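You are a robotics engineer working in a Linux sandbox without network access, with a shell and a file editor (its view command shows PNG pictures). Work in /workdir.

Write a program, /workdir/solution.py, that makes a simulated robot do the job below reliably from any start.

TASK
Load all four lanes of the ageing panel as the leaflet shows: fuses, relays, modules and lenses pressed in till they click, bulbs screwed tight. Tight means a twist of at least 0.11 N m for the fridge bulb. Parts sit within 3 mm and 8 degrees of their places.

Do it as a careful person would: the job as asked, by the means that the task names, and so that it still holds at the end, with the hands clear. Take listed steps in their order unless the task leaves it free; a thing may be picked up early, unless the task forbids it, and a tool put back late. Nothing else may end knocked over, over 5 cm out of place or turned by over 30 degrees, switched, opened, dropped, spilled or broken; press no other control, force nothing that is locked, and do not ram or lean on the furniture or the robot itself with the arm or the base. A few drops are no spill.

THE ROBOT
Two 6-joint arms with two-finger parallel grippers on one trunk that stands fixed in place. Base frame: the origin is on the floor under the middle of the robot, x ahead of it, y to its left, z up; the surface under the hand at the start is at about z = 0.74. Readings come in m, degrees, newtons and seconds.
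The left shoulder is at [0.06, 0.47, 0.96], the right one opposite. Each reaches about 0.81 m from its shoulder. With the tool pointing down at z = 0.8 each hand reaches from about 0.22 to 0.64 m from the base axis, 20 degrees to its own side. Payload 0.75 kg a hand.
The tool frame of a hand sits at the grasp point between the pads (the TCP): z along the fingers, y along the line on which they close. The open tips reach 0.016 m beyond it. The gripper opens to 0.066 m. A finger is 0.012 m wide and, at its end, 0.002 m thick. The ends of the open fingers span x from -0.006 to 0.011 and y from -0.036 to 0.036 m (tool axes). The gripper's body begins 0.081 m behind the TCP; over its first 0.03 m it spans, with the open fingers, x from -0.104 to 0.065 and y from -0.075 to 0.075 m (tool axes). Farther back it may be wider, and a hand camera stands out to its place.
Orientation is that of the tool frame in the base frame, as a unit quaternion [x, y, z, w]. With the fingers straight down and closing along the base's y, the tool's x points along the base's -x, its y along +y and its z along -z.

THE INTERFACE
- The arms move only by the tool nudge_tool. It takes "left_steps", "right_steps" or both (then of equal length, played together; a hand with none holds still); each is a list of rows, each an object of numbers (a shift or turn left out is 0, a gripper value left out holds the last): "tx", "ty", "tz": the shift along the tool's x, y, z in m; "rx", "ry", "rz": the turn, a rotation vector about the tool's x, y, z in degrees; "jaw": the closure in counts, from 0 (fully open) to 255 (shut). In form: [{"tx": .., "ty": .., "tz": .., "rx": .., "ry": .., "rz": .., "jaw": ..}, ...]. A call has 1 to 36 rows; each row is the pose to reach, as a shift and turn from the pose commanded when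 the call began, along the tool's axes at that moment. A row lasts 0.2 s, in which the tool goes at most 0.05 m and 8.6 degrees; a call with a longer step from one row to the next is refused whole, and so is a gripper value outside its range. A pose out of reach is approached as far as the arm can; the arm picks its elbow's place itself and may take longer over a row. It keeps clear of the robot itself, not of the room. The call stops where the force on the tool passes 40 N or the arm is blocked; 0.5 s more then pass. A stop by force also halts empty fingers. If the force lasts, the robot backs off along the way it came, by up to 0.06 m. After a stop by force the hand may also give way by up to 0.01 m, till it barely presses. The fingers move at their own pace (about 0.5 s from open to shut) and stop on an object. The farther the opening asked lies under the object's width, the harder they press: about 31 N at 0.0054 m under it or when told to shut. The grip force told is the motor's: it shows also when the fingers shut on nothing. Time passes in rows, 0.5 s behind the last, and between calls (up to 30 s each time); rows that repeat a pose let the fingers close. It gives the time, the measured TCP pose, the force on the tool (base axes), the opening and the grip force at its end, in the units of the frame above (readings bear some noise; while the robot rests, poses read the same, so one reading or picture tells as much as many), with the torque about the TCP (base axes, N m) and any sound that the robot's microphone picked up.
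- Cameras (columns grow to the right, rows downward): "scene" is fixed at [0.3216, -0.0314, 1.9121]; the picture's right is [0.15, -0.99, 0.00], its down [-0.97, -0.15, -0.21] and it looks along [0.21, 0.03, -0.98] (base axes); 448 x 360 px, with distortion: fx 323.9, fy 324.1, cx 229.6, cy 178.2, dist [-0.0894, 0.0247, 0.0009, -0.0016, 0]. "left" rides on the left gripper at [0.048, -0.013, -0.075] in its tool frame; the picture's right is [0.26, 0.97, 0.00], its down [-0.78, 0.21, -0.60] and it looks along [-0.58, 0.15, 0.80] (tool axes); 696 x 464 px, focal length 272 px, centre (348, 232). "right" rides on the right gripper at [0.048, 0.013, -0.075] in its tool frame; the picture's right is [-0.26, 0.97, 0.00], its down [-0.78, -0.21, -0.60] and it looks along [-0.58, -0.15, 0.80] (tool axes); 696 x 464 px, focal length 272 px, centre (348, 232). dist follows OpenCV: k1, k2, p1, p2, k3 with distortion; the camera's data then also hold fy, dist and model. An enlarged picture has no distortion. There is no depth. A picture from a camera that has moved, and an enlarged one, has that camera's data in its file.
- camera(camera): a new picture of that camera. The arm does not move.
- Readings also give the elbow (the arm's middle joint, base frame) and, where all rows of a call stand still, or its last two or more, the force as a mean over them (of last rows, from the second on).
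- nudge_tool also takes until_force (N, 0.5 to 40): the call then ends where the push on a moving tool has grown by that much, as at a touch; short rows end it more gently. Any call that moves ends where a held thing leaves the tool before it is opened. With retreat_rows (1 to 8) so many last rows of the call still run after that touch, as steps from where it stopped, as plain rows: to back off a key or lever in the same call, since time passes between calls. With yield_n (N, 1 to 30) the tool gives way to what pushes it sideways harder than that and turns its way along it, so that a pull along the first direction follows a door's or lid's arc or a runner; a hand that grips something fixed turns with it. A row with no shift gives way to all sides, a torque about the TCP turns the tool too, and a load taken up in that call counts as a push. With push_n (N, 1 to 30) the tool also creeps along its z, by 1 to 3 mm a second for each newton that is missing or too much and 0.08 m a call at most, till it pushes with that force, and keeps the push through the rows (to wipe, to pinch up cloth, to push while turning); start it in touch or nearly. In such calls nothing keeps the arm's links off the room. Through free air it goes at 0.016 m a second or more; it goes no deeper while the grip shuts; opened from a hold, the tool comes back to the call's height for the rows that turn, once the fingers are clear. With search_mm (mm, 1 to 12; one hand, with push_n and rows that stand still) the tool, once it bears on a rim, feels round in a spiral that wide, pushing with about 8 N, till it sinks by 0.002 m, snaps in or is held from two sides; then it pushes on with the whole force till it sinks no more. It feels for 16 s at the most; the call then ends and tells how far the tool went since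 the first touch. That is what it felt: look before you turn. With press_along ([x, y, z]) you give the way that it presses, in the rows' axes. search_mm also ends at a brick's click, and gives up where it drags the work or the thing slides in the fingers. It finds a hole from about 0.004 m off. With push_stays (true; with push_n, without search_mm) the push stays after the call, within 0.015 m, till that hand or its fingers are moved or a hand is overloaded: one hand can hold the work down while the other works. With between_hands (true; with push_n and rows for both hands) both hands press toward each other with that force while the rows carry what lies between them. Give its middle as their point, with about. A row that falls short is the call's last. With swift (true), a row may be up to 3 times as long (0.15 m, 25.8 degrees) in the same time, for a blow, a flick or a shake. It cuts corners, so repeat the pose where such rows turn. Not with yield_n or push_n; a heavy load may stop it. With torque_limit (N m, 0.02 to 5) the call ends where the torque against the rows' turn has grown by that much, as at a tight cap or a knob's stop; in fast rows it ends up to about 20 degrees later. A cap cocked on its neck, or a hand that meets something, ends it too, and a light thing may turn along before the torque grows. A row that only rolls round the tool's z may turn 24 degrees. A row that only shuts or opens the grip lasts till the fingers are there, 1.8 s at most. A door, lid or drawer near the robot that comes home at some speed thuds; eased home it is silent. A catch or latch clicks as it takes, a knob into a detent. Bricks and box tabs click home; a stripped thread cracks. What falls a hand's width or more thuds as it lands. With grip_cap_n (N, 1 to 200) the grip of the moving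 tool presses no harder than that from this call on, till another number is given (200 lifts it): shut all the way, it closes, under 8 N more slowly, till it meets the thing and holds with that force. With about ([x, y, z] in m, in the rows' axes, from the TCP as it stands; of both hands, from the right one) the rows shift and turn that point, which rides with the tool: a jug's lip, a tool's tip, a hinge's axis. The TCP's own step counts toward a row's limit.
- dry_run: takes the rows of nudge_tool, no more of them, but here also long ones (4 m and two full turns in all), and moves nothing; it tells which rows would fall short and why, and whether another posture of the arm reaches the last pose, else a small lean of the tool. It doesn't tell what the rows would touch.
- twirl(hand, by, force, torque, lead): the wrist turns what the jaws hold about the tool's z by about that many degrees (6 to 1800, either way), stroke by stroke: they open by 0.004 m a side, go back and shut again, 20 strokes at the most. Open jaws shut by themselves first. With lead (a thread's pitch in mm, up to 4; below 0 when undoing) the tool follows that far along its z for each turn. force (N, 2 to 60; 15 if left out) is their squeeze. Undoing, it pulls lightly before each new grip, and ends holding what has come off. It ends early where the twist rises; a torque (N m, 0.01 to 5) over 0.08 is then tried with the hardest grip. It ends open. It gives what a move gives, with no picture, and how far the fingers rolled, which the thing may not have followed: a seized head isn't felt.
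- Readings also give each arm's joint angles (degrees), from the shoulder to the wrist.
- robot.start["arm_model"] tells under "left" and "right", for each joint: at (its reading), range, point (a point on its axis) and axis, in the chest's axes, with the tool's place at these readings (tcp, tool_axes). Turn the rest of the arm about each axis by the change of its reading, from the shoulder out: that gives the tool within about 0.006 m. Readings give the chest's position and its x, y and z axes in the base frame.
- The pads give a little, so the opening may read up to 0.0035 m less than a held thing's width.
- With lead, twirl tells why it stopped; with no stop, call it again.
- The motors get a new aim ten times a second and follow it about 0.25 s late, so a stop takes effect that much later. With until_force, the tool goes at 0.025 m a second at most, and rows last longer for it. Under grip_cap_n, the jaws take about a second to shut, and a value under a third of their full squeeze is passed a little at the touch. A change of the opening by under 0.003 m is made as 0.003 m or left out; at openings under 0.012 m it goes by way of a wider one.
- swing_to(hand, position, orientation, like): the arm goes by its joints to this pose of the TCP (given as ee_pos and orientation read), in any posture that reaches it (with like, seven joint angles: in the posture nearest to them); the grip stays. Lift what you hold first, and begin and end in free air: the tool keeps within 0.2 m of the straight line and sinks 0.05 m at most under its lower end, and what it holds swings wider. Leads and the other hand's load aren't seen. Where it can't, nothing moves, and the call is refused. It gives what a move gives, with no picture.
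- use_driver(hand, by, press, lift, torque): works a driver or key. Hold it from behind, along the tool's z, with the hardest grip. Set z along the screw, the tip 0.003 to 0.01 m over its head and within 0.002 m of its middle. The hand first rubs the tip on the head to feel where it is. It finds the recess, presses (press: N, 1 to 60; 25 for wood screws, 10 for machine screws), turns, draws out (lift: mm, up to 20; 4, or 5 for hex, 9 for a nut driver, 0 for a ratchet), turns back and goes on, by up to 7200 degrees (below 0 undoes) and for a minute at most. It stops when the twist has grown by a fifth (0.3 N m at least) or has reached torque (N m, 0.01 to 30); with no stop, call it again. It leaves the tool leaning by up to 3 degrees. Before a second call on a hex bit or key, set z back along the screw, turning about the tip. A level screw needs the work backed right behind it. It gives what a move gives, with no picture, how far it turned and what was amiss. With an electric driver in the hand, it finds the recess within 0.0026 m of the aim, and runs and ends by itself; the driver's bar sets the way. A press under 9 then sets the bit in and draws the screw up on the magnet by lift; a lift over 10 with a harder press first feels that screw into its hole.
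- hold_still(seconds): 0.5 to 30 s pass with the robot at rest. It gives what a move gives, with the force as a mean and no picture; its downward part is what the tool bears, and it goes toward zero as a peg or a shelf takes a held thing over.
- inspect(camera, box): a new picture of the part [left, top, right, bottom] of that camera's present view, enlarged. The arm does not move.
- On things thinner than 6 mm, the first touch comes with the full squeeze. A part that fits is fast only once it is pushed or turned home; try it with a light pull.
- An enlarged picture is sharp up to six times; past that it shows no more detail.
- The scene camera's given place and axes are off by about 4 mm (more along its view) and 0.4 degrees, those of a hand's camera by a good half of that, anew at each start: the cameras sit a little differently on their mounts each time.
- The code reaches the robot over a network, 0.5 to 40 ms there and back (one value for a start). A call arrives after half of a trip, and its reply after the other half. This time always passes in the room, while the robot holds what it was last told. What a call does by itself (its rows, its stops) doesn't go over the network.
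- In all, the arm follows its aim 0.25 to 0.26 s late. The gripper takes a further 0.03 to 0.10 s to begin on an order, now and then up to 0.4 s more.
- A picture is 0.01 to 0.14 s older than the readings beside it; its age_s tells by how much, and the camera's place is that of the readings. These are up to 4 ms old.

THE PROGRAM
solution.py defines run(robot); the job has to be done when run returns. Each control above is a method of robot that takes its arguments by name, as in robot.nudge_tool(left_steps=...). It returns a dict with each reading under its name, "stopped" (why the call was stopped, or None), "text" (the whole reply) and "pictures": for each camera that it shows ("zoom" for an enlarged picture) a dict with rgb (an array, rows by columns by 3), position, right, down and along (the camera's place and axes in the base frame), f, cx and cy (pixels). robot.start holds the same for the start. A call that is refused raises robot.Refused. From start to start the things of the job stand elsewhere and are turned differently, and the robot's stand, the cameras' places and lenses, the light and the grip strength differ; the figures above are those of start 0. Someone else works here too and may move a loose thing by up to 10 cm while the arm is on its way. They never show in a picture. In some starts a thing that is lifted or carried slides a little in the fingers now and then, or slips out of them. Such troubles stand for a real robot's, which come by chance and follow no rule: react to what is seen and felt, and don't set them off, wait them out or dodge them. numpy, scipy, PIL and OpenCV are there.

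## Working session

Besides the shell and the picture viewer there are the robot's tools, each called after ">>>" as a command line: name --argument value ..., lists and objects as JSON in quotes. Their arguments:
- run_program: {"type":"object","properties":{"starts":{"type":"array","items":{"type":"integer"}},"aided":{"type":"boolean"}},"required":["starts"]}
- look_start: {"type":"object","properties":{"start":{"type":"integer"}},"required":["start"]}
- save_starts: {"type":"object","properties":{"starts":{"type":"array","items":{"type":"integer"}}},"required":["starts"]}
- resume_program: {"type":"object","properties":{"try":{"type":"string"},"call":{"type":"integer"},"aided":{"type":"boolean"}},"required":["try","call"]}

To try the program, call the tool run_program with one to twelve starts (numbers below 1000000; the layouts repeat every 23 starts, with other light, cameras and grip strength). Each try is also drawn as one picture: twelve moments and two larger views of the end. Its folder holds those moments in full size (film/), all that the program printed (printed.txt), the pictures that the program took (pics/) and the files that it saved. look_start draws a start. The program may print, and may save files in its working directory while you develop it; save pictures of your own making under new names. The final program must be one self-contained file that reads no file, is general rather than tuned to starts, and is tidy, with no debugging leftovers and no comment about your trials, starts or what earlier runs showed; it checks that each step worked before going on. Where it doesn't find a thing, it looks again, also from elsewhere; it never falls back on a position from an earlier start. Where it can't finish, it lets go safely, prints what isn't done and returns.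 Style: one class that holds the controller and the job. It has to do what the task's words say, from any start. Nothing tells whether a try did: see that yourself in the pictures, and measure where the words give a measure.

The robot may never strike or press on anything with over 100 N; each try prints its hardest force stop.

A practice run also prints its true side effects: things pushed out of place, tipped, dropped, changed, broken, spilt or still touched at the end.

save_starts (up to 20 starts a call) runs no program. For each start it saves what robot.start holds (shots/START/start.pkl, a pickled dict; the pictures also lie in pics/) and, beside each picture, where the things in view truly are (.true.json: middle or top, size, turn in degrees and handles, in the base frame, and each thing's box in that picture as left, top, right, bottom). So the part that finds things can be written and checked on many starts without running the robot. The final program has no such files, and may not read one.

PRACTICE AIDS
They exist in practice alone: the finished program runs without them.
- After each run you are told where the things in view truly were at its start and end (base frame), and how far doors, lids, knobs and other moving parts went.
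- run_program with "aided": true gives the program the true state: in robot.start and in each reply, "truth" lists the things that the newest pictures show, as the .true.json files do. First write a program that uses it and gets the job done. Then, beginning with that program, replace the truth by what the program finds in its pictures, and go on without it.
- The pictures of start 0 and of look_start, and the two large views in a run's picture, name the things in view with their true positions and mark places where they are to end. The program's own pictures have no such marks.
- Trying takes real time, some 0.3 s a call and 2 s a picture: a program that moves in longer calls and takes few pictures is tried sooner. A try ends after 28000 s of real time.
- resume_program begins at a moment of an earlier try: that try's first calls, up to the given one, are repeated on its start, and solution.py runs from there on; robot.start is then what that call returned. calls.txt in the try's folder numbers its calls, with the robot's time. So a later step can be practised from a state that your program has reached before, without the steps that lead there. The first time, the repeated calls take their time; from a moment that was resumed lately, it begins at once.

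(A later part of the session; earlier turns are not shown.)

```bash
cd /workdir; ls; cat mk.sh; wc -l src/*.py; cat dev/full.py; cat src/x_dev.py
```

```text
__pycache__
dev
mk.sh
pics
runs
shots
solution.py
src
start0
v
#!/bin/sh
cd /workdir; cat src/a_geo.py src/b_vis.py $(ls src/c_*.py 2>/dev/null) src/d_core.py $(ls src/e_*.py 2>/dev/null) src/x_dev.py > dev/lib.py; cat dev/lib.py "$@" > solution.py; python3 -m py_compile solution.py
  147 src/a_geo.py
  255 src/b_vis.py
  323 src/c_parts.py
  351 src/d_core.py
  590 src/e_job.py
   75 src/x_dev.py
 1741 total
def go(d):
    d.load()

# ================= development only
import pickle, time, os
np.set_printoptions(precision=3, suppress=True, linewidth=220)
LOGF = None
VIEWS = []
def log(*a):
    global LOGF
    if LOGF is None: LOGF = open('dev.txt', 'w')
    print(*a, file=LOGF, flush=True)
def md(v): return (np.asarray(v) / mm_deg(1, 1)).round(2)
def extra(r):
    skip = ('left', 'right', 'chest', 'time')
    return ' / '.join(l for l in r['text'].split('\n') if not l.startswith(skip) or 'joints allow' not in l and ':' not in l[:24])
CAP = [1700]
class Abort(BaseException): pass
class Spy:
    def __init__(s, robot): s.r = robot; s.start = robot.start; s.Refused = robot.Refused; s.n = 0
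    def __getattr__(s, name):
        def f(**k):
            r = getattr(s.r, name)(**k); s.n += 1; s.last = r
            if s.n > CAP[0]: raise Abort('cap')
            if name in ('camera', 'inspect') and 'heard' in r['text']: log('   #%d' % s.n, 'picture w 0 0', [l for l in r['text'].split('\n') if 'heard' in l])
            if name not in ('camera', 'inspect'):
                h = k.get('hand') or ('left' if 'left_steps' in k else 'right')
                o = {a: (np.round(b, 3).tolist() if isinstance(b, list) else b) for a, b in k.items() if 'steps' not in a and a not in ('hand', 'position', 'orientation', 'like')}
                log('   #%d' % s.n, name[:2], h[0], len(k.get(h + '_steps', [])), o or '', 't', r['time'], 'p', *(np.array(r[h + '_ee_pos']) * 1e3).round(1), 'F', *np.round(r[h + '_force']).astype(int), 'M', *r[h + '_moment'], 'w', round(r[h + '_grip_width'] * 1e3, 1), r[h + '_grip_force'], extra(r))
            return r
        return f
class Dev(PanelLoader):
    def __init__(s, robot): super().__init__(Spy(robot))
    def look(s, camera, window=None):
        v = super().look(camera, window); v.n = s.robot.n
        VIEWS.append({k: a for k, a in vars(v).items() if k not in ('rgb', 'fingers', 'tones')} | {'opening': s.opening(camera) if camera in SIDE else 0, 'tag': getattr(s, 'tag', ''), 'truth': s.robot.last.get('truth')})
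        return v
    def sight(s, view, thing, others=()):
        g = s.expected(view, thing)[0]; f = super().sight(view, thing, others)
        if f: VIEWS[-1].setdefault('fits', []).append(Record(edge=f.edge))
        log('   sight', view.n, thing, None if f is None else ('%.2f %d' % (f.share, f.count), md(log6(f.T @ inv(g)))))
        return f
    def note(s, what, *a):
        if what in ('find', 'held', 'home'):
            p, f, T = a; log('  ', what, p.kind.name, '%.2f %.2f' % (f.share, f.like), md(np.r_[(f.T - T)[:3, 3], rotvec(f.T[:3, :3] @ T[:3, :3].T)]), 'at', (f.T[:3, 3] * 1e3).round(1), [(t['centre'], t['yaw'], t['tilt']) for t in VIEWS[-1]['truth'] or [] if p.kind.name in t['name'] and np.linalg.norm(t['centre'] - f.T[:3, 3]) < 0.022] or '')
            VIEWS[-1].setdefault('fits', []).append(Record(edge=f.edge))
        elif what == 'plan':
            c = a[0]
            if c is None: return log('PLAN none')
            ang = lambda T: 'yaw %.0f lean %.0f q %s' % (np.arctan2(-T[0, 1], T[1, 1]) / DEG, np.arcsin(-T[2, 0]) / DEG, (s.joints_for(c.hand, T) / DEG).round().astype(int).tolist())
            log('PLAN', c.part.kind.name, c.hand, 'cost %.1f' % c.cost, 'from', c.part.T[:3, 3], ang(c.part.T @ c.turn @ c.grasp), 'to', c.socket, c.to[:3, 3], ang(c.to @ c.grasp))
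        else: log('  ', what, *[md(x) if isinstance(x, np.ndarray) and x.shape == (6,) else x for x in a])
        if what == 'TROUBLE':
            s.troubles = getattr(s, 'troubles', []) + [a[0]]
            log('   TRUTH', [(t['name'], t['centre'], t['yaw'], t['tilt']) for t in s.robot.camera(camera='scene').get('truth') or [] if t['tilt'] > 10 or t['centre'][2] < 0.7]); VIEWS.append({'n': s.robot.n, 'camera': 'extra', 'truth': s.robot.last.get('truth')})
            if s.fatal(s.troubles): raise Abort(a[0])
    def fatal(s, t): return len([x for x in t if x != 'lens']) > 4 or len(t) > 8
    def install(s, kind, lane):
        s.save('state_%04d.pkl' % s.robot.n, []); return super().install(kind, lane)
    def save(s, name='state.pkl', views=VIEWS):
        pickle.dump(dict(views=views, racks=[(r is BULB_RACK, T) for r, T in s.racks], errors=s.errors, cov=s.covariance, sightings=s.sightings, parts=[dict(vars(p), kind=KINDS.index(p.kind)) for p in s.parts]), open(name, 'wb'))
    def begin(s, hands=SIDE):
        for h in SIDE: s.swing(h, ASIDE[h]); s.parked.add(h)
        s.sight(s.look_down_at(PANEL_GUESS[:3, 3], 0.19), 'panel')
        for h in hands:
            s.calibrate(h); s.swing(h, ASIDE[h])
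        log('errors', s.errors / SPREAD, 'sd', np.sqrt(np.diag(s.covariance)) / SPREAD); log('panel', log6(s.panel_pose()) * 1e3)
    def lag(s, h):
        q = s.read_joints(h); return ((q - ik(h, s.aim[h]) - sag(h, q)) / DEG).round(2)
    def truth(s, name):
        return [t for t in s.robot.start['truth'] if t['name'] == name]

def run(robot):
    d=Dev(robot)
    try: go(d)
    except Abort as e: log('   NOTE ABORT', e); print('ABORT', e)
    finally: d.save()
```

```bash
cd /workdir; cat src/a_geo.py src/b_vis.py
```

```text
"""Loads the four lanes of the ageing panel: fuses, relays, modules, lenses and bulbs."""
from types import SimpleNamespace as Record

import cv2
import numpy as np
from scipy.spatial import ConvexHull
from scipy.spatial.transform import Rotation

MM = 1e-3
DEG = np.pi / 180
UP = np.array([0.0, 0.0, 1.0])
TABLE_Z = 0.74


# ---------------------------------------------------------------- poses

def rx(a):
    c, s = np.cos(a), np.sin(a)
    return np.array([[1, 0, 0], [0, c, -s], [0, s, c]])


def ry(a):
    c, s = np.cos(a), np.sin(a)
    return np.array([[c, 0, s], [0, 1, 0], [-s, 0, c]])


def rz(a):
    c, s = np.cos(a), np.sin(a)
    return np.array([[c, -s, 0], [s, c, 0], [0, 0, 1]])


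def rotm(v):
    return Rotation.from_rotvec(v).as_matrix()


def rotvec(R):
    return Rotation.from_matrix(R).as_rotvec()


def pose(R=np.eye(3), p=(0, 0, 0)):
    T = np.eye(4)
    T[:3, :3], T[:3, 3] = R, p
    return T


def inv(T):
    return pose(T[:3, :3].T, -T[:3, :3].T @ T[:3, 3])


def apply(T, points):
    return np.asarray(points) @ T[:3, :3].T + T[:3, 3]


def shifted(T, shift):
    return pose(T[:3, :3], T[:3, 3] + shift)


def exp6(d):
    return pose(rotm(d[3:]), d[:3])


def log6(T):
    return np.r_[T[:3, 3], rotvec(T[:3, :3])]


def adjoint(T):
    R = T[:3, :3]
    return np.block([[R, np.cross(T[:3, 3], R.T).T], [np.zeros((3, 3)), R]])


def between(A, B, step, turn):
    """Poses from A (left out) to B, at most so far and so much turned from one to the next."""
    shift, spin = B[:3, 3] - A[:3, 3], rotvec(B[:3, :3] @ A[:3, :3].T)
    n = int(max(np.linalg.norm(shift) / step, np.linalg.norm(spin) / turn)) + 1
    return [pose(rotm(spin * t) @ A[:3, :3], A[:3, 3] + shift * t) for t in np.arange(1, n + 1) / n]


def nearest(poses, T):
    """The one of these poses that is turned most like another."""
    return min(poses, key=lambda other: np.abs(other - T)[:3, :3].sum())


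def mm_deg(shift, turn):
    return np.r_[np.broadcast_to(shift, 3) * MM, np.broadcast_to(turn, 3) * DEG]


def tool(p, yaw=0.0, lean=0.0):
    """A hand's pose: fingers down, leaning ahead by so many degrees, then turned about the vertical."""
    return pose(rz(yaw * DEG) @ ry(-lean * DEG) @ np.diag([-1.0, 1, -1]), p)


# ---------------------------------------------------------------- arms

SIDE = {"left": -1.0, "right": 1.0}
SHOULDER = {hand: np.array([0.06, -0.47 * side, 0.96]) for hand, side in SIDE.items()}
UPPER_ARM, CRANK, FOREARM, HAND = np.hypot(0.3, 0.05955), np.arctan2(0.05955, 0.3), 0.3, 0.1997
JOINT_LOW = np.array([-175, -104, 2, -175, -105, -175]) * DEG
JOINT_HIGH = np.array([175, 70, 178, 175, 126, 175]) * DEG
FRICTION = np.array([0.12, 0.85, 0.42, 0.22, 0.22, 0.2]) * DEG
STIFFNESS = np.array([70.0, 265, 270, 25, 100, 10])
MOUNT = {"left": exp6([0.048, -0.013, -0.0753, -0.544, -0.417, 1.264]),
         "right": exp6([0.048, 0.013, -0.0753, -0.449, -0.5815, 1.7595])}
JAW_SPAN = 0.0661


def chain(hand, q):
    """The tool's pose at these joint angles, with each joint's axis and a point on it."""
    side, shoulder = SIDE[hand], SHOULDER[hand]
    waist = rz(side * q[0])
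    elbow = shoulder + UPPER_ARM * (waist @ ry(q[1] + CRANK))[:, 2]
    forearm = waist @ ry(q[1] + q[2]) @ rz(side * q[3])
    wrist = elbow + FOREARM * forearm[:, 2]
    R = forearm @ ry(q[4]) @ rz(side * q[5])
    axes = [side * UP, waist[:, 1], waist[:, 1], side * forearm[:, 2], forearm[:, 1], side * R[:, 2]]
    return pose(R, wrist + HAND * R[:, 2]), np.array(axes), np.array([shoulder, shoulder, elbow, wrist, wrist, wrist])


def fk(hand, q):
    return chain(hand, q)[0]


def jacobian(hand, q, point):
    """How a point that rides with the tool shifts, and how the tool turns, with each joint."""
    _, axes, origins = chain(hand, q)
    return np.vstack([np.cross(axes, point - origins).T, axes.T])


def ik(hand, T):
    """Joint angles for a pose of the tool, elbow up; None beyond the arm's length."""
    side = SIDE[hand]
    d = T[:3, 3] - HAND * T[:3, 2] - SHOULDER[hand]
    cos = (d @ d - UPPER_ARM ** 2 - FOREARM ** 2) / (2 * UPPER_ARM * FOREARM)
    if abs(cos) > 1:
        return None
    bend, bearing = np.arccos(cos), np.arctan2(d[1], d[0])
    lift = np.arctan2(np.hypot(d[0], d[1]), d[2]) - np.arctan2(FOREARM * np.sin(bend), UPPER_ARM + FOREARM * cos)
    M = (rz(bearing) @ ry(lift + bend)).T @ T[:3, :3]
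    return np.array([side * bearing, lift - CRANK, bend + CRANK, side * np.arctan2(M[1, 2], M[0, 2]),
                     np.arccos(np.clip(M[2, 2], -1, 1)), side * np.arctan2(M[2, 1], -M[2, 0])])


def sag(hand, q):
    """How far the joints hang below their aims under the arm's weight."""
    T = fk(hand, q)
    reach = np.linalg.norm((T[:3, 3] - HAND / 2 * T[:3, 2] - SHOULDER[hand])[:2])
    return np.array([0, 1.1 + 3.1 * (reach - 0.5), 0.5, 0, 0, 0]) * DEG


# ---------------------------------------------------------------- shapes, in mm

def solid(corners, top, side=None, glossy=False, creases=True):
    """A convex body from its corners, with the colours that it shows facing up and facing sideways.
    A glossy body mirrors what is near it, so any step of tone counts as its edge. Without creases,
    only its silhouette counts."""
    V = np.array(corners, float) * MM
    hull = ConvexHull(V)
    planes, face = np.unique(hull.equations.round(6) + 0.0, axis=0, return_inverse=True)
    edges = [(*np.delete(triangle, k), face[i], face[j]) for i, triangle in enumerate(hull.simplices)
             for k, j in enumerate(hull.neighbors[i]) if i < j and face[i] != face[j]]
    middle = (V.min(0) + V.max(0)) / 2
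    return Record(V=V, planes=planes, edges=np.array(edges), middle=middle, glossy=glossy, creases=creases,
                  radius=np.linalg.norm(V - middle, axis=1).max(), top=np.array(top, float),
                  side=0.68 * np.array(top) if side is None else np.array(side, float))


def model(solids):
    """Solids gathered into one thing, with the ends of all edges and the planes that meet there."""
    ends = [np.vstack([s.V[s.edges[:, k]] for s in solids]) for k in (0, 1)]
    faces = [np.vstack([s.planes[s.edges[:, k]] for s in solids]) for k in (2, 3)]
    glossy, creases = np.repeat([(s.glossy, s.creases) for s in solids], [len(s.edges) for s in solids], axis=0).T
    sharp = creases & ((faces[0][:, :3] * faces[1][:, :3]).sum(1) < 0.8)
    return Record(solids=solids, ends=ends, faces=faces, sharp=sharp, glossy=glossy,
                  middle=np.array([s.middle for s in solids]), radius=np.array([s.radius for s in solids]))


def box(x, y, z):
    """The corners of a box; a single number for x or y is a half width."""
    x, y = (np.array([-v, v]) if np.isscalar(v) else v for v in (x, y))
    return np.array([(a, b, c) for a in x for b in y for c in np.atleast_1d(z)], float)


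def lathe(rings, sides=24):
    a = np.arange(sides) * 2 * np.pi / sides
    return np.vstack([np.c_[r * np.cos(a), r * np.sin(a), np.full(sides, z)] for r, z in rings])


def wall(outer, thick, height, crown, chamfer, run):
    """A wall across x with a chamfer on its inner side."""
    profile = [(outer, 0), (outer, height), (outer - crown, height), (outer - thick, height - chamfer),
               (outer - thick, 0)]
    return np.array([(x, y, z) for x, z in profile for y in run])


def frame(half_x, half_y, thick, *profile):
    """The four walls of a socket."""
    across = wall(half_x, thick, *profile, (-half_y, half_y))
    along = wall(half_y, thick, *profile, (thick - half_x, half_x - thick))[:, [1, 0, 2]]
    return [across, across * [-1, 1, 1], along, along * [1, -1, 1]]


LANES = (105, 35, -35, -105)
LAMP_X, RELAY_X, FUSE_X, MODULE_X = 77.04, 28.82, -13.12, -65.09


def panel_model():
    """The bare panel, about the middle of the board's top."""
    solids = [solid(box(103.14, 149.85, (-2.64, 0)), (160, 72, 62)),
              solid(np.vstack([box(106.9, 154.75, (-26, -6.4)), box(103.15, 151, -2.64)]),
                    (200, 200, 205), (125, 130, 135))]
    for y in LANES:
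        lamp, relay, fuse, module = (np.array([x, y, 0]) for x in (LAMP_X, RELAY_X, FUSE_X, MODULE_X))
        solids += [solid(box(13.86, 21.97, (0, 1.98)) + lamp, (240, 236, 226)),
                   solid(lathe([(13.54, 1), (13.54, 21.08)]) + lamp, (252, 250, 246), (178, 170, 162)),
                   solid(lathe([(7.12, 20), (7.12, 21.1)]) + lamp, (85, 62, 22), (85, 62, 22)),
                   solid(box((-68.96, 80.75), (y - 31.08, y - 27.92), (-1, 0.05)), (200, 115, 60), (200, 115, 60))]
        solids += [solid(w + relay, (185, 190, 200)) for w in frame(14.54, 17.56, 3.1, 8.9, 1.8, 2.43)]
        solids += [solid(w + module, (250, 245, 228), (195, 180, 155))
                   for w in frame(24.71, 15.72, 2.29, 5.2, 1.63, 1.63)]
        jaw = wall(10.39, 2.92, 13.76, 1.63, 2.8, (14.46, 23.55))
        for end in (1, -1):
            solids += [solid(w * [1, end, 1] + fuse, (205, 160, 60), (125, 55, 18))
                       for w in (jaw, jaw * [-1, 1, 1], box(7.47, (14.46, 23.55), (0, 3.78)))]
            solids.append(solid(box(5.73, (26.42, 29.11), (0, 8.46)) * [1, end, 1] + fuse, (68, 68, 72), (35, 30, 30)))
    return model(solids)


FINGER = [np.array(corners) for corners in (
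    [(-0.7, -0.1, 15.2), (-0.7, 0.8, 15.2), (9, 0.4, 16.3), (9, 1.3, 16.3), (-20.8, 5.5, -40.2), (-20.8, 22.5, -40.2),
     (20.4, 8.2, -40.2), (20.4, 25.3, -40.2), (-26.5, 7.1, -55.7), (-26.5, 24.1, -55.7), (23.6, 10.4, -55.7),
     (23.6, 27.4, -55.7)],
    [(-14, 7.9, -55.7), (-14, 24.9, -55.7), (-14, 9.8, -71.1), (-14, 26.9, -71.1), (20.2, 8.1, -39.1),
     (20.2, 25.1, -39.1), (29.6, 10, -49.3), (29.6, 27, -49.3), (29.6, 11.4, -60.8), (29.6, 28.4, -60.8),
     (14.2, 11.7, -71.1), (14.2, 28.7, -71.1)])]
TIP = np.array([4.2, 0, 15.7]) * MM
TIP_CORNERS = np.array([(-0.7, 0, 15.2), (9, 0, 16.3)]) * MM


def finger_model(opening):
    """Both fingers in the tool's frame."""
    return model([solid((corners + [0, opening / 2 / MM, 0]) * [1, side, 1], (38, 40, 40), (38, 40, 40))
                  for side in (1, -1) for corners in FINGER])


# ---------------------------------------------------------------- laying shapes on pictures

TABLE_COLOUR = np.array([143.0, 174, 154])
TONE_AXES = np.array([[0.2, 0.2, 0.2], [0.7, -0.7, 0], [0.4, 0.4, -0.8]])


def tone(rgb):
    """Lightness and two hues on a log scale, so that light and colour cast only shift them."""
    return (np.log(rgb + 12.0) @ TONE_AXES.T).astype(np.float32)


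def project(view, points):
    return points[..., :2] / np.maximum(points[..., 2:], 1e-3) * view.f + view.centre


def rays_of(view, uv):
    return np.c_[(uv - view.centre) / view.f, np.ones(len(uv))]


def lookup(image, uv):
    flat = uv.reshape(-1, uv.shape[-2], 2).astype(np.float32)
    found = cv2.remap(image, flat, None, cv2.INTER_LINEAR, borderMode=cv2.BORDER_REPLICATE)
    return found.reshape(*uv.shape[:-1], -1)


def cast(view, uv, things):
    """Depth and colour at these pixels of things given as (model, pose in the camera's frame)."""
    rays = rays_of(view, uv)
    unit = rays / np.linalg.norm(rays, axis=1)[:, None]
    depth, colour = np.full(len(rays), np.inf), np.tile(TABLE_COLOUR, (len(rays), 1))
    for shape, T in things:
        R, eye, middles = T[:3, :3], inv(T)[:3, 3], apply(T, shape.middle)
        outside = (middles ** 2).sum(1) - shape.radius ** 2
        near = middles @ unit.T > np.where(outside > 0, np.sqrt(np.abs(outside)), -np.inf)[:, None]
        for i in np.flatnonzero(near.any(1)):
            body, k = shape.solids[i], np.flatnonzero(near[i])
            normals = body.planes[:, :3] @ R.T
            slope = rays[k] @ normals.T
            slope[np.abs(slope) < 1e-12] = 1e-12
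            t = -(body.planes[:, :3] @ eye + body.planes[:, 3]) / slope
            entries = np.where(slope < 0, t, -np.inf)
            face, entry = entries.argmax(1), entries.max(1)
            hit = (entry < np.where(slope > 0, t, np.inf).min(1)) & (entry > 0) & (entry < depth[k])
            depth[k[hit]] = entry[hit]
            upward = np.clip(normals[face[hit]] @ view.T[2, :3], 0, 1)
            colour[k[hit]] = body.side + upward[:, None] * (body.top - body.side)
    return depth, colour


def outline(view, shape, T, others, spacing=3.0, gap=1.3, most=900):
    """Points on a model's visible edges, with the step of tone to be expected across each."""
    eye = np.r_[inv(T)[:3, 3], 1]
    front = [planes @ eye > 0 for planes in shape.faces]
    shown = (front[0] != front[1]) | (front[0] & shape.sharp)
    A, B = (apply(T, end[shown]) for end in shape.ends)
    rough = np.linalg.norm(A - B, axis=1) / np.maximum((A[:, 2] + B[:, 2]) / 2, 0.05) * view.f
    exact = np.linalg.norm(project(view, A) - project(view, B), axis=1)
    length = np.minimum(np.where(np.minimum(A[:, 2], B[:, 2]) > 0.02, exact, rough), 3000)
    stops = np.cumsum(length)
    at = np.arange(spacing / 2, stops[-1], spacing)
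    k = np.searchsorted(stops, at)
    P = B[k] + ((stops[k] - at) / length[k])[:, None] * (A - B)[k]
    uv = project(view, P)
    keep = np.flatnonzero((P[:, 2] > 0.02) & ((uv > 3) & (uv < view.size - 4)).all(1))
    keep = keep[::1 + len(keep) // (4 * most)]
    k, P, uv = k[keep], P[keep], uv[keep]
    normal = (project(view, P + 1e-3 * (B - A)[k]) - uv)[:, ::-1] * [1, -1]
    normal /= np.linalg.norm(normal, axis=1)[:, None] + 1e-12
    depth, colour = cast(view, np.vstack([uv, uv + gap * normal, uv - gap * normal]), [(shape, T), *others])
    _, plus, minus = tone(colour).reshape(3, -1, 3)
    size = np.linalg.norm(plus - minus, axis=1)
    keep = np.flatnonzero((depth[:len(P)] > P[:, 2] - 0.15 * MM) & (size > 0.13))
    if len(keep) > most:
        keep = keep[np.linspace(0, len(keep) - 1, most).astype(int)]
    return Record(P=P[keep], uv=uv[keep], normal=normal[keep], size=size[keep],
                  glossy=shape.glossy[shown][k][keep], step=(plus - minus)[keep] / size[keep, None])


def agreement(seen, edge):
    """How well steps of tone in the picture agree with the expected ones, from 0 to 1."""
    size = np.linalg.norm(seen, axis=-1)
    along = np.maximum((seen * edge.step).sum(-1), 0)
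    cos = along / (size + 1e-6)
    return np.where(edge.glossy, size / (size + 0.1), cos * cos * along / (along + 0.05 + 0.15 * edge.size))


def edge_marks(view, edge, reach):
    """For each point of an outline the likeliest offsets of its edge in the picture, and their weights."""
    offsets = np.arange(-reach - 2, reach + 3.0)
    line, tangent = edge.uv + offsets[:, None, None] * edge.normal, edge.normal[:, ::-1] * [1, -1]
    rgb = sum(lookup(view.rgb, line + k * tangent) for k in (-1.2, 0, 1.2)) / 3
    tones, slope = tone(rgb), np.linalg.norm(rgb[2:] - rgb[:-2], axis=-1)
    before, here, after = slope[:-2], slope[1:-1], slope[2:]
    weight = agreement(tones[4:] - tones[:-4], edge) * ((here > before) & (here >= after))
    weight *= np.clip(here / (0.03 * rgb[2:-2].mean(-1) + 2) - 1, 0, 1)
    at = offsets[2:-2, None] + 0.5 * (before - after) / np.minimum(before - 2 * here + after, -1e-6)
    best = np.argsort(-weight, axis=0)[:4]
    return np.take_along_axis(at, best, 0).T, np.take_along_axis(weight, best, 0).T


def edge_jacobian(view, edge):
    """How far each point of an outline moves across its edge as the thing shifts and turns."""
    across = np.c_[edge.normal, -(edge.normal * edge.P[:, :2]).sum(1) / edge.P[:, 2]] * view.f / edge.P[:, 2:]
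    return np.c_[across, np.cross(edge.P, across)]


def spread_at(T, shift, turn):
    """Ways in which a pose may be off, by so many mm and degrees along and about the axes of frame T."""
    size = mm_deg(shift, turn)
    return (adjoint(T) * size)[:, size > 0]


def search(view, shape, guess, spread, others, blurs=(5, 3, 1.8)):
    """The mix of the spread's columns under which the outline agrees best with the blurred picture."""
    rng, n = np.random.default_rng(0), spread.shape[1]
    best, mixes = np.zeros(n), rng.normal(size=(1500, n)) * 1.2
    mixes[0] = 0
    for blur in blurs:
        shift = exp6(spread @ best)
        edge = outline(view, shape, shift @ guess, others, spacing=4, gap=max(1.3, blur / 2), most=260)
        if len(edge.P) < 10:
            break
        image = tone(cv2.GaussianBlur(view.rgb, (0, 0), blur))
        points = apply(inv(shift), edge.P).astype(np.float32)
        J = edge_jacobian(view, edge) @ spread
        scatter = np.linalg.cholesky(np.linalg.inv(J.T @ J / len(J) / (0.5 * blur) ** 2 + 6 * np.eye(n)))
        for _ in range(3):
            moves = (mixes @ spread.T).astype(np.float32)
            uv = project(view, points @ rotm(-moves[:, 3:]).astype(np.float32) + moves[:, None, :3])
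            seen = lookup(image, uv + blur * edge.normal) - lookup(image, uv - blur * edge.normal)
            elite = mixes[np.argsort(0.002 * (mixes ** 2).sum(1) - agreement(seen, edge).mean(1))[:24]]
            best = elite[0]
            one, other = elite[rng.integers(24, size=(2, 400))]
            mixes = np.vstack([elite, elite[(24 * rng.random(400) ** 2).astype(int)]
                               + 0.4 * (one - other) * rng.random((400, 1))
                               + rng.normal(size=(400, n)) @ scatter.T / np.sqrt(n / 2)])
    return best


def fit(view, shape, guess, spread, others=(), wide=True):
    """Lays a model on a picture: its pose in the camera's frame and the share of its edges that were found."""
    n = spread.shape[1]
    mix = search(view, shape, guess, spread, others) if wide else np.zeros(n)
    for reach in (8, 4, 3):
        edge = outline(view, shape, exp6(spread @ mix) @ guess, others)
        if len(edge.P) < 12:
            return Record(T=guess, share=0.0, count=0, info=np.zeros((6, 6)), edge=edge)
        at, weight = edge_marks(view, edge, reach)
        J6 = edge_jacobian(view, edge)
        J, change = J6 @ spread, np.zeros(n)
        for width in np.geomspace(reach / 2, max(0.6, reach / 6), 8):
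            w = weight * np.exp(-0.5 * ((at - (J @ change)[:, None]) / width) ** 2)
            w *= min(1.0, 60 / len(J)) / (0.6 * width) ** 2 / (w.sum(1, keepdims=True) + 0.15)
            change = np.linalg.solve(J.T @ (J * w.sum(1)[:, None]) + np.eye(n), J.T @ (w * at).sum(1) - mix)
        mix = mix + change
    edge.hit = (weight * (np.abs(at - (J @ change)[:, None]) < 1.2)).max(1) > 0.25
    return Record(T=exp6(spread @ mix) @ guess, share=edge.hit.mean(), count=int(edge.hit.sum()),
                  info=J6.T @ (J6 * w.sum(1)[:, None]), edge=edge)
```

```bash
cd /workdir; cat src/c_parts.py
```

```text
# ---------------------------------------------------------------- the parts, about their middles and turned as when seated

def bevelled(x, y, low, high, bevel):
    inner = (low + bevel, high - bevel)
    return np.vstack([box(x, y - bevel, inner), box(x - bevel, y, inner), box(x - bevel, y - bevel, (low, high))])


def fuse_model(glossy=False):
    def barrel(rings):
        return lathe(rings)[:, [0, 2, 1]]
    cap = barrel([(7, 15.18), (7, 24.4), (5.9, 25.5)])
    return model([solid(barrel([(6.79, -15.18), (6.79, 15.18)]), (252, 246, 240), (190, 180, 150)),
                  solid(barrel([(6.85, -3.14), (6.85, 3.14)]), (215, 90, 82), (165, 65, 42)),
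                  *(solid(cap * [1, end, 1], (182, 182, 180), (124, 134, 115), glossy) for end in (1, -1))])


def relay_model(top, side):
    return model([solid(bevelled(11, 14, -18, -10.8, 0.8), (215, 205, 185), (165, 155, 132), creases=False),
                  solid(bevelled(11.02, 14.02, -12.9, 18, 1.4), top, side, creases=False)])


def module_model():
    return model([solid(bevelled(22, 13.03, -6.5, 6.5, 1), (238, 237, 234), (195, 197, 191)),
                  solid(box(18.9, 10, (5.5, 6.65)), (62, 126, 80), (62, 126, 80)),
                  *(solid(box(3.3, 3.3, (6.5, 8.3)) + [x, 0, 0], (238, 221, 88), (170, 170, 65))
                    for x in (-11.9, 0, 11.9))])


def lens_model(top, side, creases):
    return model([solid(box(27.18, 18.22, (-11.3, 11.3)), top, side, creases=creases)])


def bulb_model(top, glass, collar, glossy=False):
    dome = [(12.6 * np.cos(a), 18.6 + 12.9 * np.sin(a)) for a in np.array([0, 20, 40, 60, 78]) * DEG]
    return model([solid(lathe([(12.6, 3.6), *dome]), top, glass, glossy),
                  solid(lathe([(11.3, -6.8), (12.6, -5.2), (12.6, 3.6)]), collar, collar, glossy),
                  solid(lathe([(6.6, -13.3), (10.2, -6.8)]), collar, collar, glossy),
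                  solid(lathe([(4, -31), (6.6, -27.5), (6.6, -13.3)]), (140, 140, 140), (127, 128, 131), glossy)])


FUSE_RACK = model([solid(box(30, 19, (-13.3, -7)), (250, 212, 50), (200, 165, 30))])
BULB_RACK = model([solid(box(19, 32, (-36, -31)), (165, 165, 175), (120, 124, 128)),
                   solid(lathe([(12.1, -31), (12.1, -17.3)]), (160, 160, 168), (118, 124, 126)),
                   solid(lathe([(8, -18), (8, -17.25)]), (60, 60, 60), (60, 60, 60))])


def rest(R, height, rack=None):
    """A way in which a part may lie, with the height of its middle over the table."""
    return Record(R=R, height=height * MM, rack=rack)


def box_rests(x, y, z):
    return [rest(np.eye(3), z), rest(ry(np.pi / 2), x), rest(rx(np.pi / 2), y), rest(rx(np.pi), z)]


def grasp(point, yaw, lean, past=0.0):
    """The tool's pose with its fingertips at a point, or so far past it."""
    T = tool((0, 0, 0), yaw, lean)
    return shifted(T, point - T[:3, :3] @ (TIP - past * UP))


def backed_off(T, height):
    """A grasp's pose, raised along the plane between the fingers."""
    up = UP - T[2, 1] * T[:3, 1]
    return shifted(T, height * up / up[2])


def top_of(shape, T):
    return apply(T, np.vstack(shape.ends))[:, 2].max()


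def part_kind(name, shape, half, rests, marks, grip, yaws, turns, seat, rim, perch, funnel, past=0.0, near=None):
    """half: half its size. marks: colours that give it away, and the width of that patch. grip: the fingertips'
    height over its middle. yaws: from where it is taken. turns: at how many turns it looks the same. seat: x and z
    of its middle on the panel. rim, perch: how far over that it lies when it misses and before it clicks.
    funnel: from how far off a push guides it in. near: its look from close by, if that is another."""
    half = np.array(half) * MM
    grasps = np.array([grasp(grip * MM * UP, yaw, lean, past) for yaw in yaws for lean in range(-180, 180, 5)])
    return Record(name=name, shape=shape, near=near or shape, half=half, rests=rests,
                  marks=tone(np.array(marks[:-1], float)), patch=marks[-1] * MM,
                  grasps=grasps, widths=2 * np.abs(grasps[:, :3, 1]) @ half,
                  turns=[pose(rz(2 * np.pi * k / turns)) for k in range(turns)],
                  seat=np.array([seat[0], 0, seat[1]]) * MM, rim=rim * MM, perch=perch * MM, funnel=funnel * MM)


def relay_kind(name, top, side):
    return part_kind(name, relay_model(top, side), (11, 14, 18), box_rests(11, 14, 18), (top, side, 18),
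                     3, (0, 90, 180, 270), 1, (RELAY_X, 18), 8.9, 3, 0.7)


def lens_kind(name, top, side):
    return part_kind(name, lens_model(top, side, False), (27.2, 18.2, 11.3), box_rests(27.2, 18.2, 11.3),
                     (top, side, 32), 2, (0, 90, 180, 270), 1, (MODULE_X, 11.3), 5.2, 3, 0.15,
                     near=lens_model(top, side, True))


FUSE = part_kind("fuse", fuse_model(), (6.8, 25.5, 6.8), [rest(np.eye(3), 13.3, FUSE_RACK), rest(np.eye(3), 6.9)],
                 ((215, 90, 82), (165, 65, 42), 6), 2, (90,), 2, (FUSE_X, 10.7), 5.8, 5.8, 0.6, 0.004,
                 fuse_model(True))
BLUE_RELAY = relay_kind("blue relay", (82, 126, 217), (49, 83, 138))
BLACK_RELAY = relay_kind("black relay", (69, 70, 70), (44, 51, 47))
MODULE = part_kind("module", module_model(), (22, 13, 6.5), box_rests(22, 13, 6.5),
                   ((62, 126, 80), (150, 180, 85), (225, 220, 95), 14), 2.5, (0, 90, 180, 270), 1,
                   (MODULE_X, 6.5), 5.2, 2.5, 0.9)
CLEAR_LENS = lens_kind("clear lens", (200, 203, 202), (160, 172, 164))
ORANGE_LENS = lens_kind("orange lens", (243, 165, 63), (176, 109, 39))
BULB_WAIST, BULB_PAST = 0.011, 0.007
BULB = part_kind("bulb", bulb_model((245, 242, 226), (219, 213, 185), (210, 211, 204)), (12.7, 12.7, 31),
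                 [rest(np.eye(3), 36, BULB_RACK), rest(ry(np.pi / 2), 12.7)], ((245, 242, 226), (219, 213, 185), 20),
                 BULB_WAIST / MM, (0,), 24, (LAMP_X, 34.7), 17.4, 8.3, 0, BULB_PAST,
                 bulb_model((130, 126, 100), (130, 126, 100), (170, 170, 170), True))
RELAYS, LENSES = [BLUE_RELAY, BLACK_RELAY], [CLEAR_LENS, ORANGE_LENS]
KINDS = (FUSE, *RELAYS, MODULE, *LENSES, BULB)
LEAFLET = ([FUSE] * 4, RELAYS + RELAYS[::-1], [MODULE] * 4, LENSES * 2, [BULB] * 4)


# ---------------------------------------------------------------- finding parts

TABLE_LOW, TABLE_HIGH = np.array([0.22, -0.72]), np.array([0.82, 0.5])


def on_level(view, uv, z):
    """Where the rays of these pixels meet a level plane."""
    rays = rays_of(view, uv) @ view.T[:3, :3].T
    return view.T[:3, 3] + rays * (z - view.T[2, 3]) / np.minimum(rays[:, 2:], -1e-3)


def over_table(points):
    return ((points[..., :2] > TABLE_LOW) & (points[..., :2] < TABLE_HIGH)).all(-1)


def grid(xs, ys):
    return np.stack(np.meshgrid(xs, ys), -1).reshape(-1, 2)


def balance(view):
    """The picture's tones, shifted so that the table has its usual colour."""
    tones = tone(cv2.GaussianBlur(view.rgb, (0, 0), 0.8))
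    uv = grid(*(np.arange(0, n, 6) for n in view.size))
    seen = tones[uv[:, 1], uv[:, 0]][over_table(on_level(view, uv, TABLE_Z))] - tone(TABLE_COLOUR)
    shift = np.zeros(3, np.float32)
    for width in (0.22, 0.12, 0.06):
        near = seen[np.linalg.norm((seen - shift) * [0.35, 1, 1], axis=1) < width]
        if len(near) > 50:
            shift = np.median(near, axis=0)
    return tones - shift


def unlike(a, b):
    """How unlike two tones are, from 0 to 1; shade counts for little."""
    d = ((a - b) * [0.55, 1, 1]) ** 2
    allowed = 0.055 + 0.2 * np.linalg.norm((b - tone(np.full(3, 170.0))) * [0.55, 1, 1], axis=-1)
    return d.sum(-1) / (d.sum(-1) + allowed ** 2)


def novelty(view, things):
    """For each pixel, how unlike it is to what these things and the table would show there."""
    steps = [np.arange(1, n, 3) for n in view.size]
    colour = cast(view, grid(*steps), in_camera(view, things))[1].reshape(len(steps[1]), -1, 3)
    due = cv2.resize(tone(colour), tuple(view.size), interpolation=cv2.INTER_NEAREST)
    return unlike(view.tones, due)


def patches(view, kind, novel, wanted, apart):
    """Pixels in novel patches that have a kind's colours, the best first and so many patch widths apart."""
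    like = np.minimum(1 - np.min([unlike(view.tones, mark) for mark in kind.marks], axis=0), 1.6 * novel)
    width = kind.patch * view.f / (view.T[2, 3] - TABLE_Z) * abs(view.T[2, 2]) ** 0.5
    like, pixels = cv2.GaussianBlur(like.astype(np.float32), (0, 0), width / 3) * wanted, []
    while like.max() > 0.3 and len(pixels) < 10 / apart:
        pixels.append(cv2.minMaxLoc(like)[3])
        cv2.circle(like, pixels[-1], int(apart * max(width, 6)), 0, -1)
    return np.array(pixels, float).reshape(-1, 2)


def likeness(view, shape, T, others):
    """How much better the picture is explained with a thing at this pose than without it, up to 1."""
    uv = project(view, apply(T, np.vstack(shape.ends)))
    border = 0.15 * np.ptp(uv, axis=0).min()
    low, high = np.maximum(uv.min(0) - border, 0), np.minimum(uv.max(0) + border, view.size - 1)
    if (high - low < 4).any():
        return -1.0
    uv = grid(*np.linspace(low, high, 26).T)
    depth, colour = cast(view, uv, [(shape, T)])
    behind, ground = cast(view, uv, others)
    shown, beside = depth < behind, np.isinf(depth) & np.isinf(behind)
    if shown.sum() < 0.4 * np.isfinite(depth).sum() + 10:
        return -1.0
    seen = lookup(view.tones, uv)
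    gain = np.minimum(unlike(seen[shown], tone(ground[shown])), 0.8) - unlike(seen[shown], tone(colour[shown]))
    spill = unlike(seen[beside], np.median(seen[shown], axis=0)) < np.minimum(unlike(seen[beside], tone(TABLE_COLOUR)), 0.5)
    return float(gain.mean() / 0.8 - 0.8 * spill.sum() / (len(spill) + 20))


def in_camera(view, things):
    """Things given in the base frame, and the fingers, as a view's camera has them."""
    return [(shape, inv(view.T) @ T) for shape, T in things] + view.fingers


def lay_part(view, kind, way, T, spread, things):
    """Fits a part that lies in this way near a pose; the spread is given in the base frame."""
    into_camera, others, rack = inv(view.T), in_camera(view, things), way.rack
    under = [] if rack is None else [(rack, into_camera @ T)]
    found = fit(view, kind.shape, into_camera @ T, adjoint(into_camera) @ spread, others + under)
    found.like = likeness(view, kind.shape, found.T, others)
    found.score = found.share + found.like
    if rack is not None:
        found.score += min(likeness(view, rack, found.T, [(kind.shape, found.T), *others]) + 0.25, 0.05)
    found.T, found.rack, found.kind = view.T @ found.T, rack, kind
    return found


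def lay_closely(view, shape, T, spread, things, wide=True):
    """Fits a part that is close to the camera and in the hand's shade: by its colours, then by any edges."""
    into_camera, others = inv(view.T), in_camera(view, things)
    spread = adjoint(into_camera) @ spread
    rough = fit(view, shape, into_camera @ T, spread, others, wide)
    found = fit(view, Record(**vars(shape) | {"glossy": shape.glossy | True}), rough.T, spread / 2, others, False)
    found.T, found.like = view.T @ found.T, rough.share
    return found


def surer(found, others):
    """A fit, unless one of the others is clearly better."""
    return max([found, *others], key=lambda other: other.share + 0.03 * (other is found))


def is_round(kind, T):
    """Whether turning about the vertical makes no difference to a part."""
    return kind is BULB and T[2, 2] > 0.9


def alike(A, B):
    """Whether two poses of a part have about the same place and the same side up."""
    return np.linalg.norm((A - B)[:3, 3]) < 0.01 and abs(A[2, :3] @ B[2, :3]) > 0.8


def examine(view, kind, uv, way, things, floor):
    """Fits to a patch of the picture of a part that lies in this way, on the table or askew on a higher floor."""
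    into_camera, others = inv(view.T), in_camera(view, things)
    p = on_level(view, uv[None], floor + way.height + 0.4 * min(way.height, kind.half.max()) * (kind is not FUSE))[0]
    p[2] = floor + way.height
    yaws = [0] if is_round(kind, way.R) else np.arange(0, 180 if way.R[2, 2] ** 2 > 0.5 else 360, 22.5)

    def like(T):
        return likeness(view, kind.shape, into_camera @ T, others)

    def best_turns():
        return sorted((pose(rz(yaw * DEG) @ way.R, p) for yaw in yaws), key=like)[:-3:-1]

    T = best_turns()[0]
    if like(T) < (-0.45 if kind is MODULE else -0.15):
        return []
    for step in (0.6, 0.4):
        T = max((shifted(T, np.r_[shift, 0] * step * kind.half.min()) for shift in grid(*[(-1, 0, 1)] * 2)), key=like)
    p, askew = T[:3, 3], floor > TABLE_Z
    spread = spread_at(pose(p=p), (4, 4, 5 * askew), (14 * askew, 14 * askew, 12 * (len(yaws) > 1)))
    fits = [lay_part(view, kind, way, T, spread, things) for T in best_turns()]
    for found in fits:
        found.score -= 0.2 * (way is not kind.rests[0]) + 0.15 * askew
    return fits


# ---------------------------------------------------------------- room for the hand

MAP_LOW, MAP_SIZE = np.array([0.0, -0.85]), (1000, 1500)
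ROBOT_PLATE = (model([solid(box((0, 220), 700, (0, 40)), (60, 60, 60))]), pose(p=TABLE_Z * UP))
HAND_BODY = [box((20, 67), 30, (-115, -78)), box(35, 76, (-115, -81)), box((-105, 0), 35, (-150, -105))]


def relief(things):
    """A map of heights in steps of a millimetre, each thing a little widened."""
    heights = np.full(MAP_SIZE[::-1], TABLE_Z, np.float32)
    bodies = [apply(T, body.V) for shape, T in [ROBOT_PLATE, *things] for body in shape.solids]
    for V in sorted(bodies, key=lambda V: V[:, 2].max()):
        corners = cv2.convexHull(np.round((V[:, :2] - MAP_LOW) / MM).astype(np.int32))
        cv2.fillConvexPoly(heights, corners, float(V[:, 2].max()))
    return cv2.dilate(heights, np.ones((3, 3)))


def height_at(heights, points):
    cell = np.clip((points[..., :2] - MAP_LOW) / MM + 0.5, 0, np.array(MAP_SIZE) - 1).astype(int)
    return heights[cell[..., 1], cell[..., 0]]


def skin(corners, spacing):
    """Points spread over the surface of a convex body."""
    points = []
    for A, B, C in corners[ConvexHull(corners).simplices]:
        n = int(max(np.linalg.norm([A - B, B - C, C - A], axis=1)) / spacing) + 1
        points += [A + (i * (B - A) + j * (C - A)) / n for i in range(n + 1) for j in range(n + 1 - i)]
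    points = np.array(points)
    spaced = points[np.unique(np.round(points / spacing), axis=0, return_index=True)[1]]
    return np.vstack([corners, spaced])


FINGER_SKIN = np.vstack([skin(FINGER[0], 5), skin(FINGER[1], 12)]) * MM
BODY_SKIN = np.vstack([skin(corners, 14) for corners in HAND_BODY]) * MM


def hand_points(*openings):
    """Points on the hand, in the tool's frame, with the fingers at these openings."""
    return np.vstack([BODY_SKIN, *((FINGER_SKIN + [0, opening / 2, 0]) * [1, side, 1]
                                   for opening in openings for side in (1, -1))])


def clearance(heights, points, T):
    """How far these points of the hand are over the things below; those far from the tips need more room."""
    placed = apply(T, points)
    return (placed[:, 2] - height_at(heights, placed) + 0.04 * np.minimum(points[:, 2], 0)).min()


def awkwardness(q):
    """How ill a posture suits fine work: near the arm's full length, a straight wrist or a joint's end."""
    if q is None or (q < JOINT_LOW + 4 * DEG).any() or (q > JOINT_HIGH - 4 * DEG).any():
        return np.inf
    lift, bend, wrist = q[1] / DEG, (q[2] - CRANK) / DEG, q[4] / DEG
    if bend < 20 or wrist < 9:
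        return np.inf
    excess = [(55 - bend) / 14, (bend - 130) / 12, (25 - wrist) / 9, (lift - 60) / 10,
              *(np.abs(q[[3, 5]]) / DEG - 100) / 35]
    return float((np.maximum(excess, 0) ** 2).sum())
```

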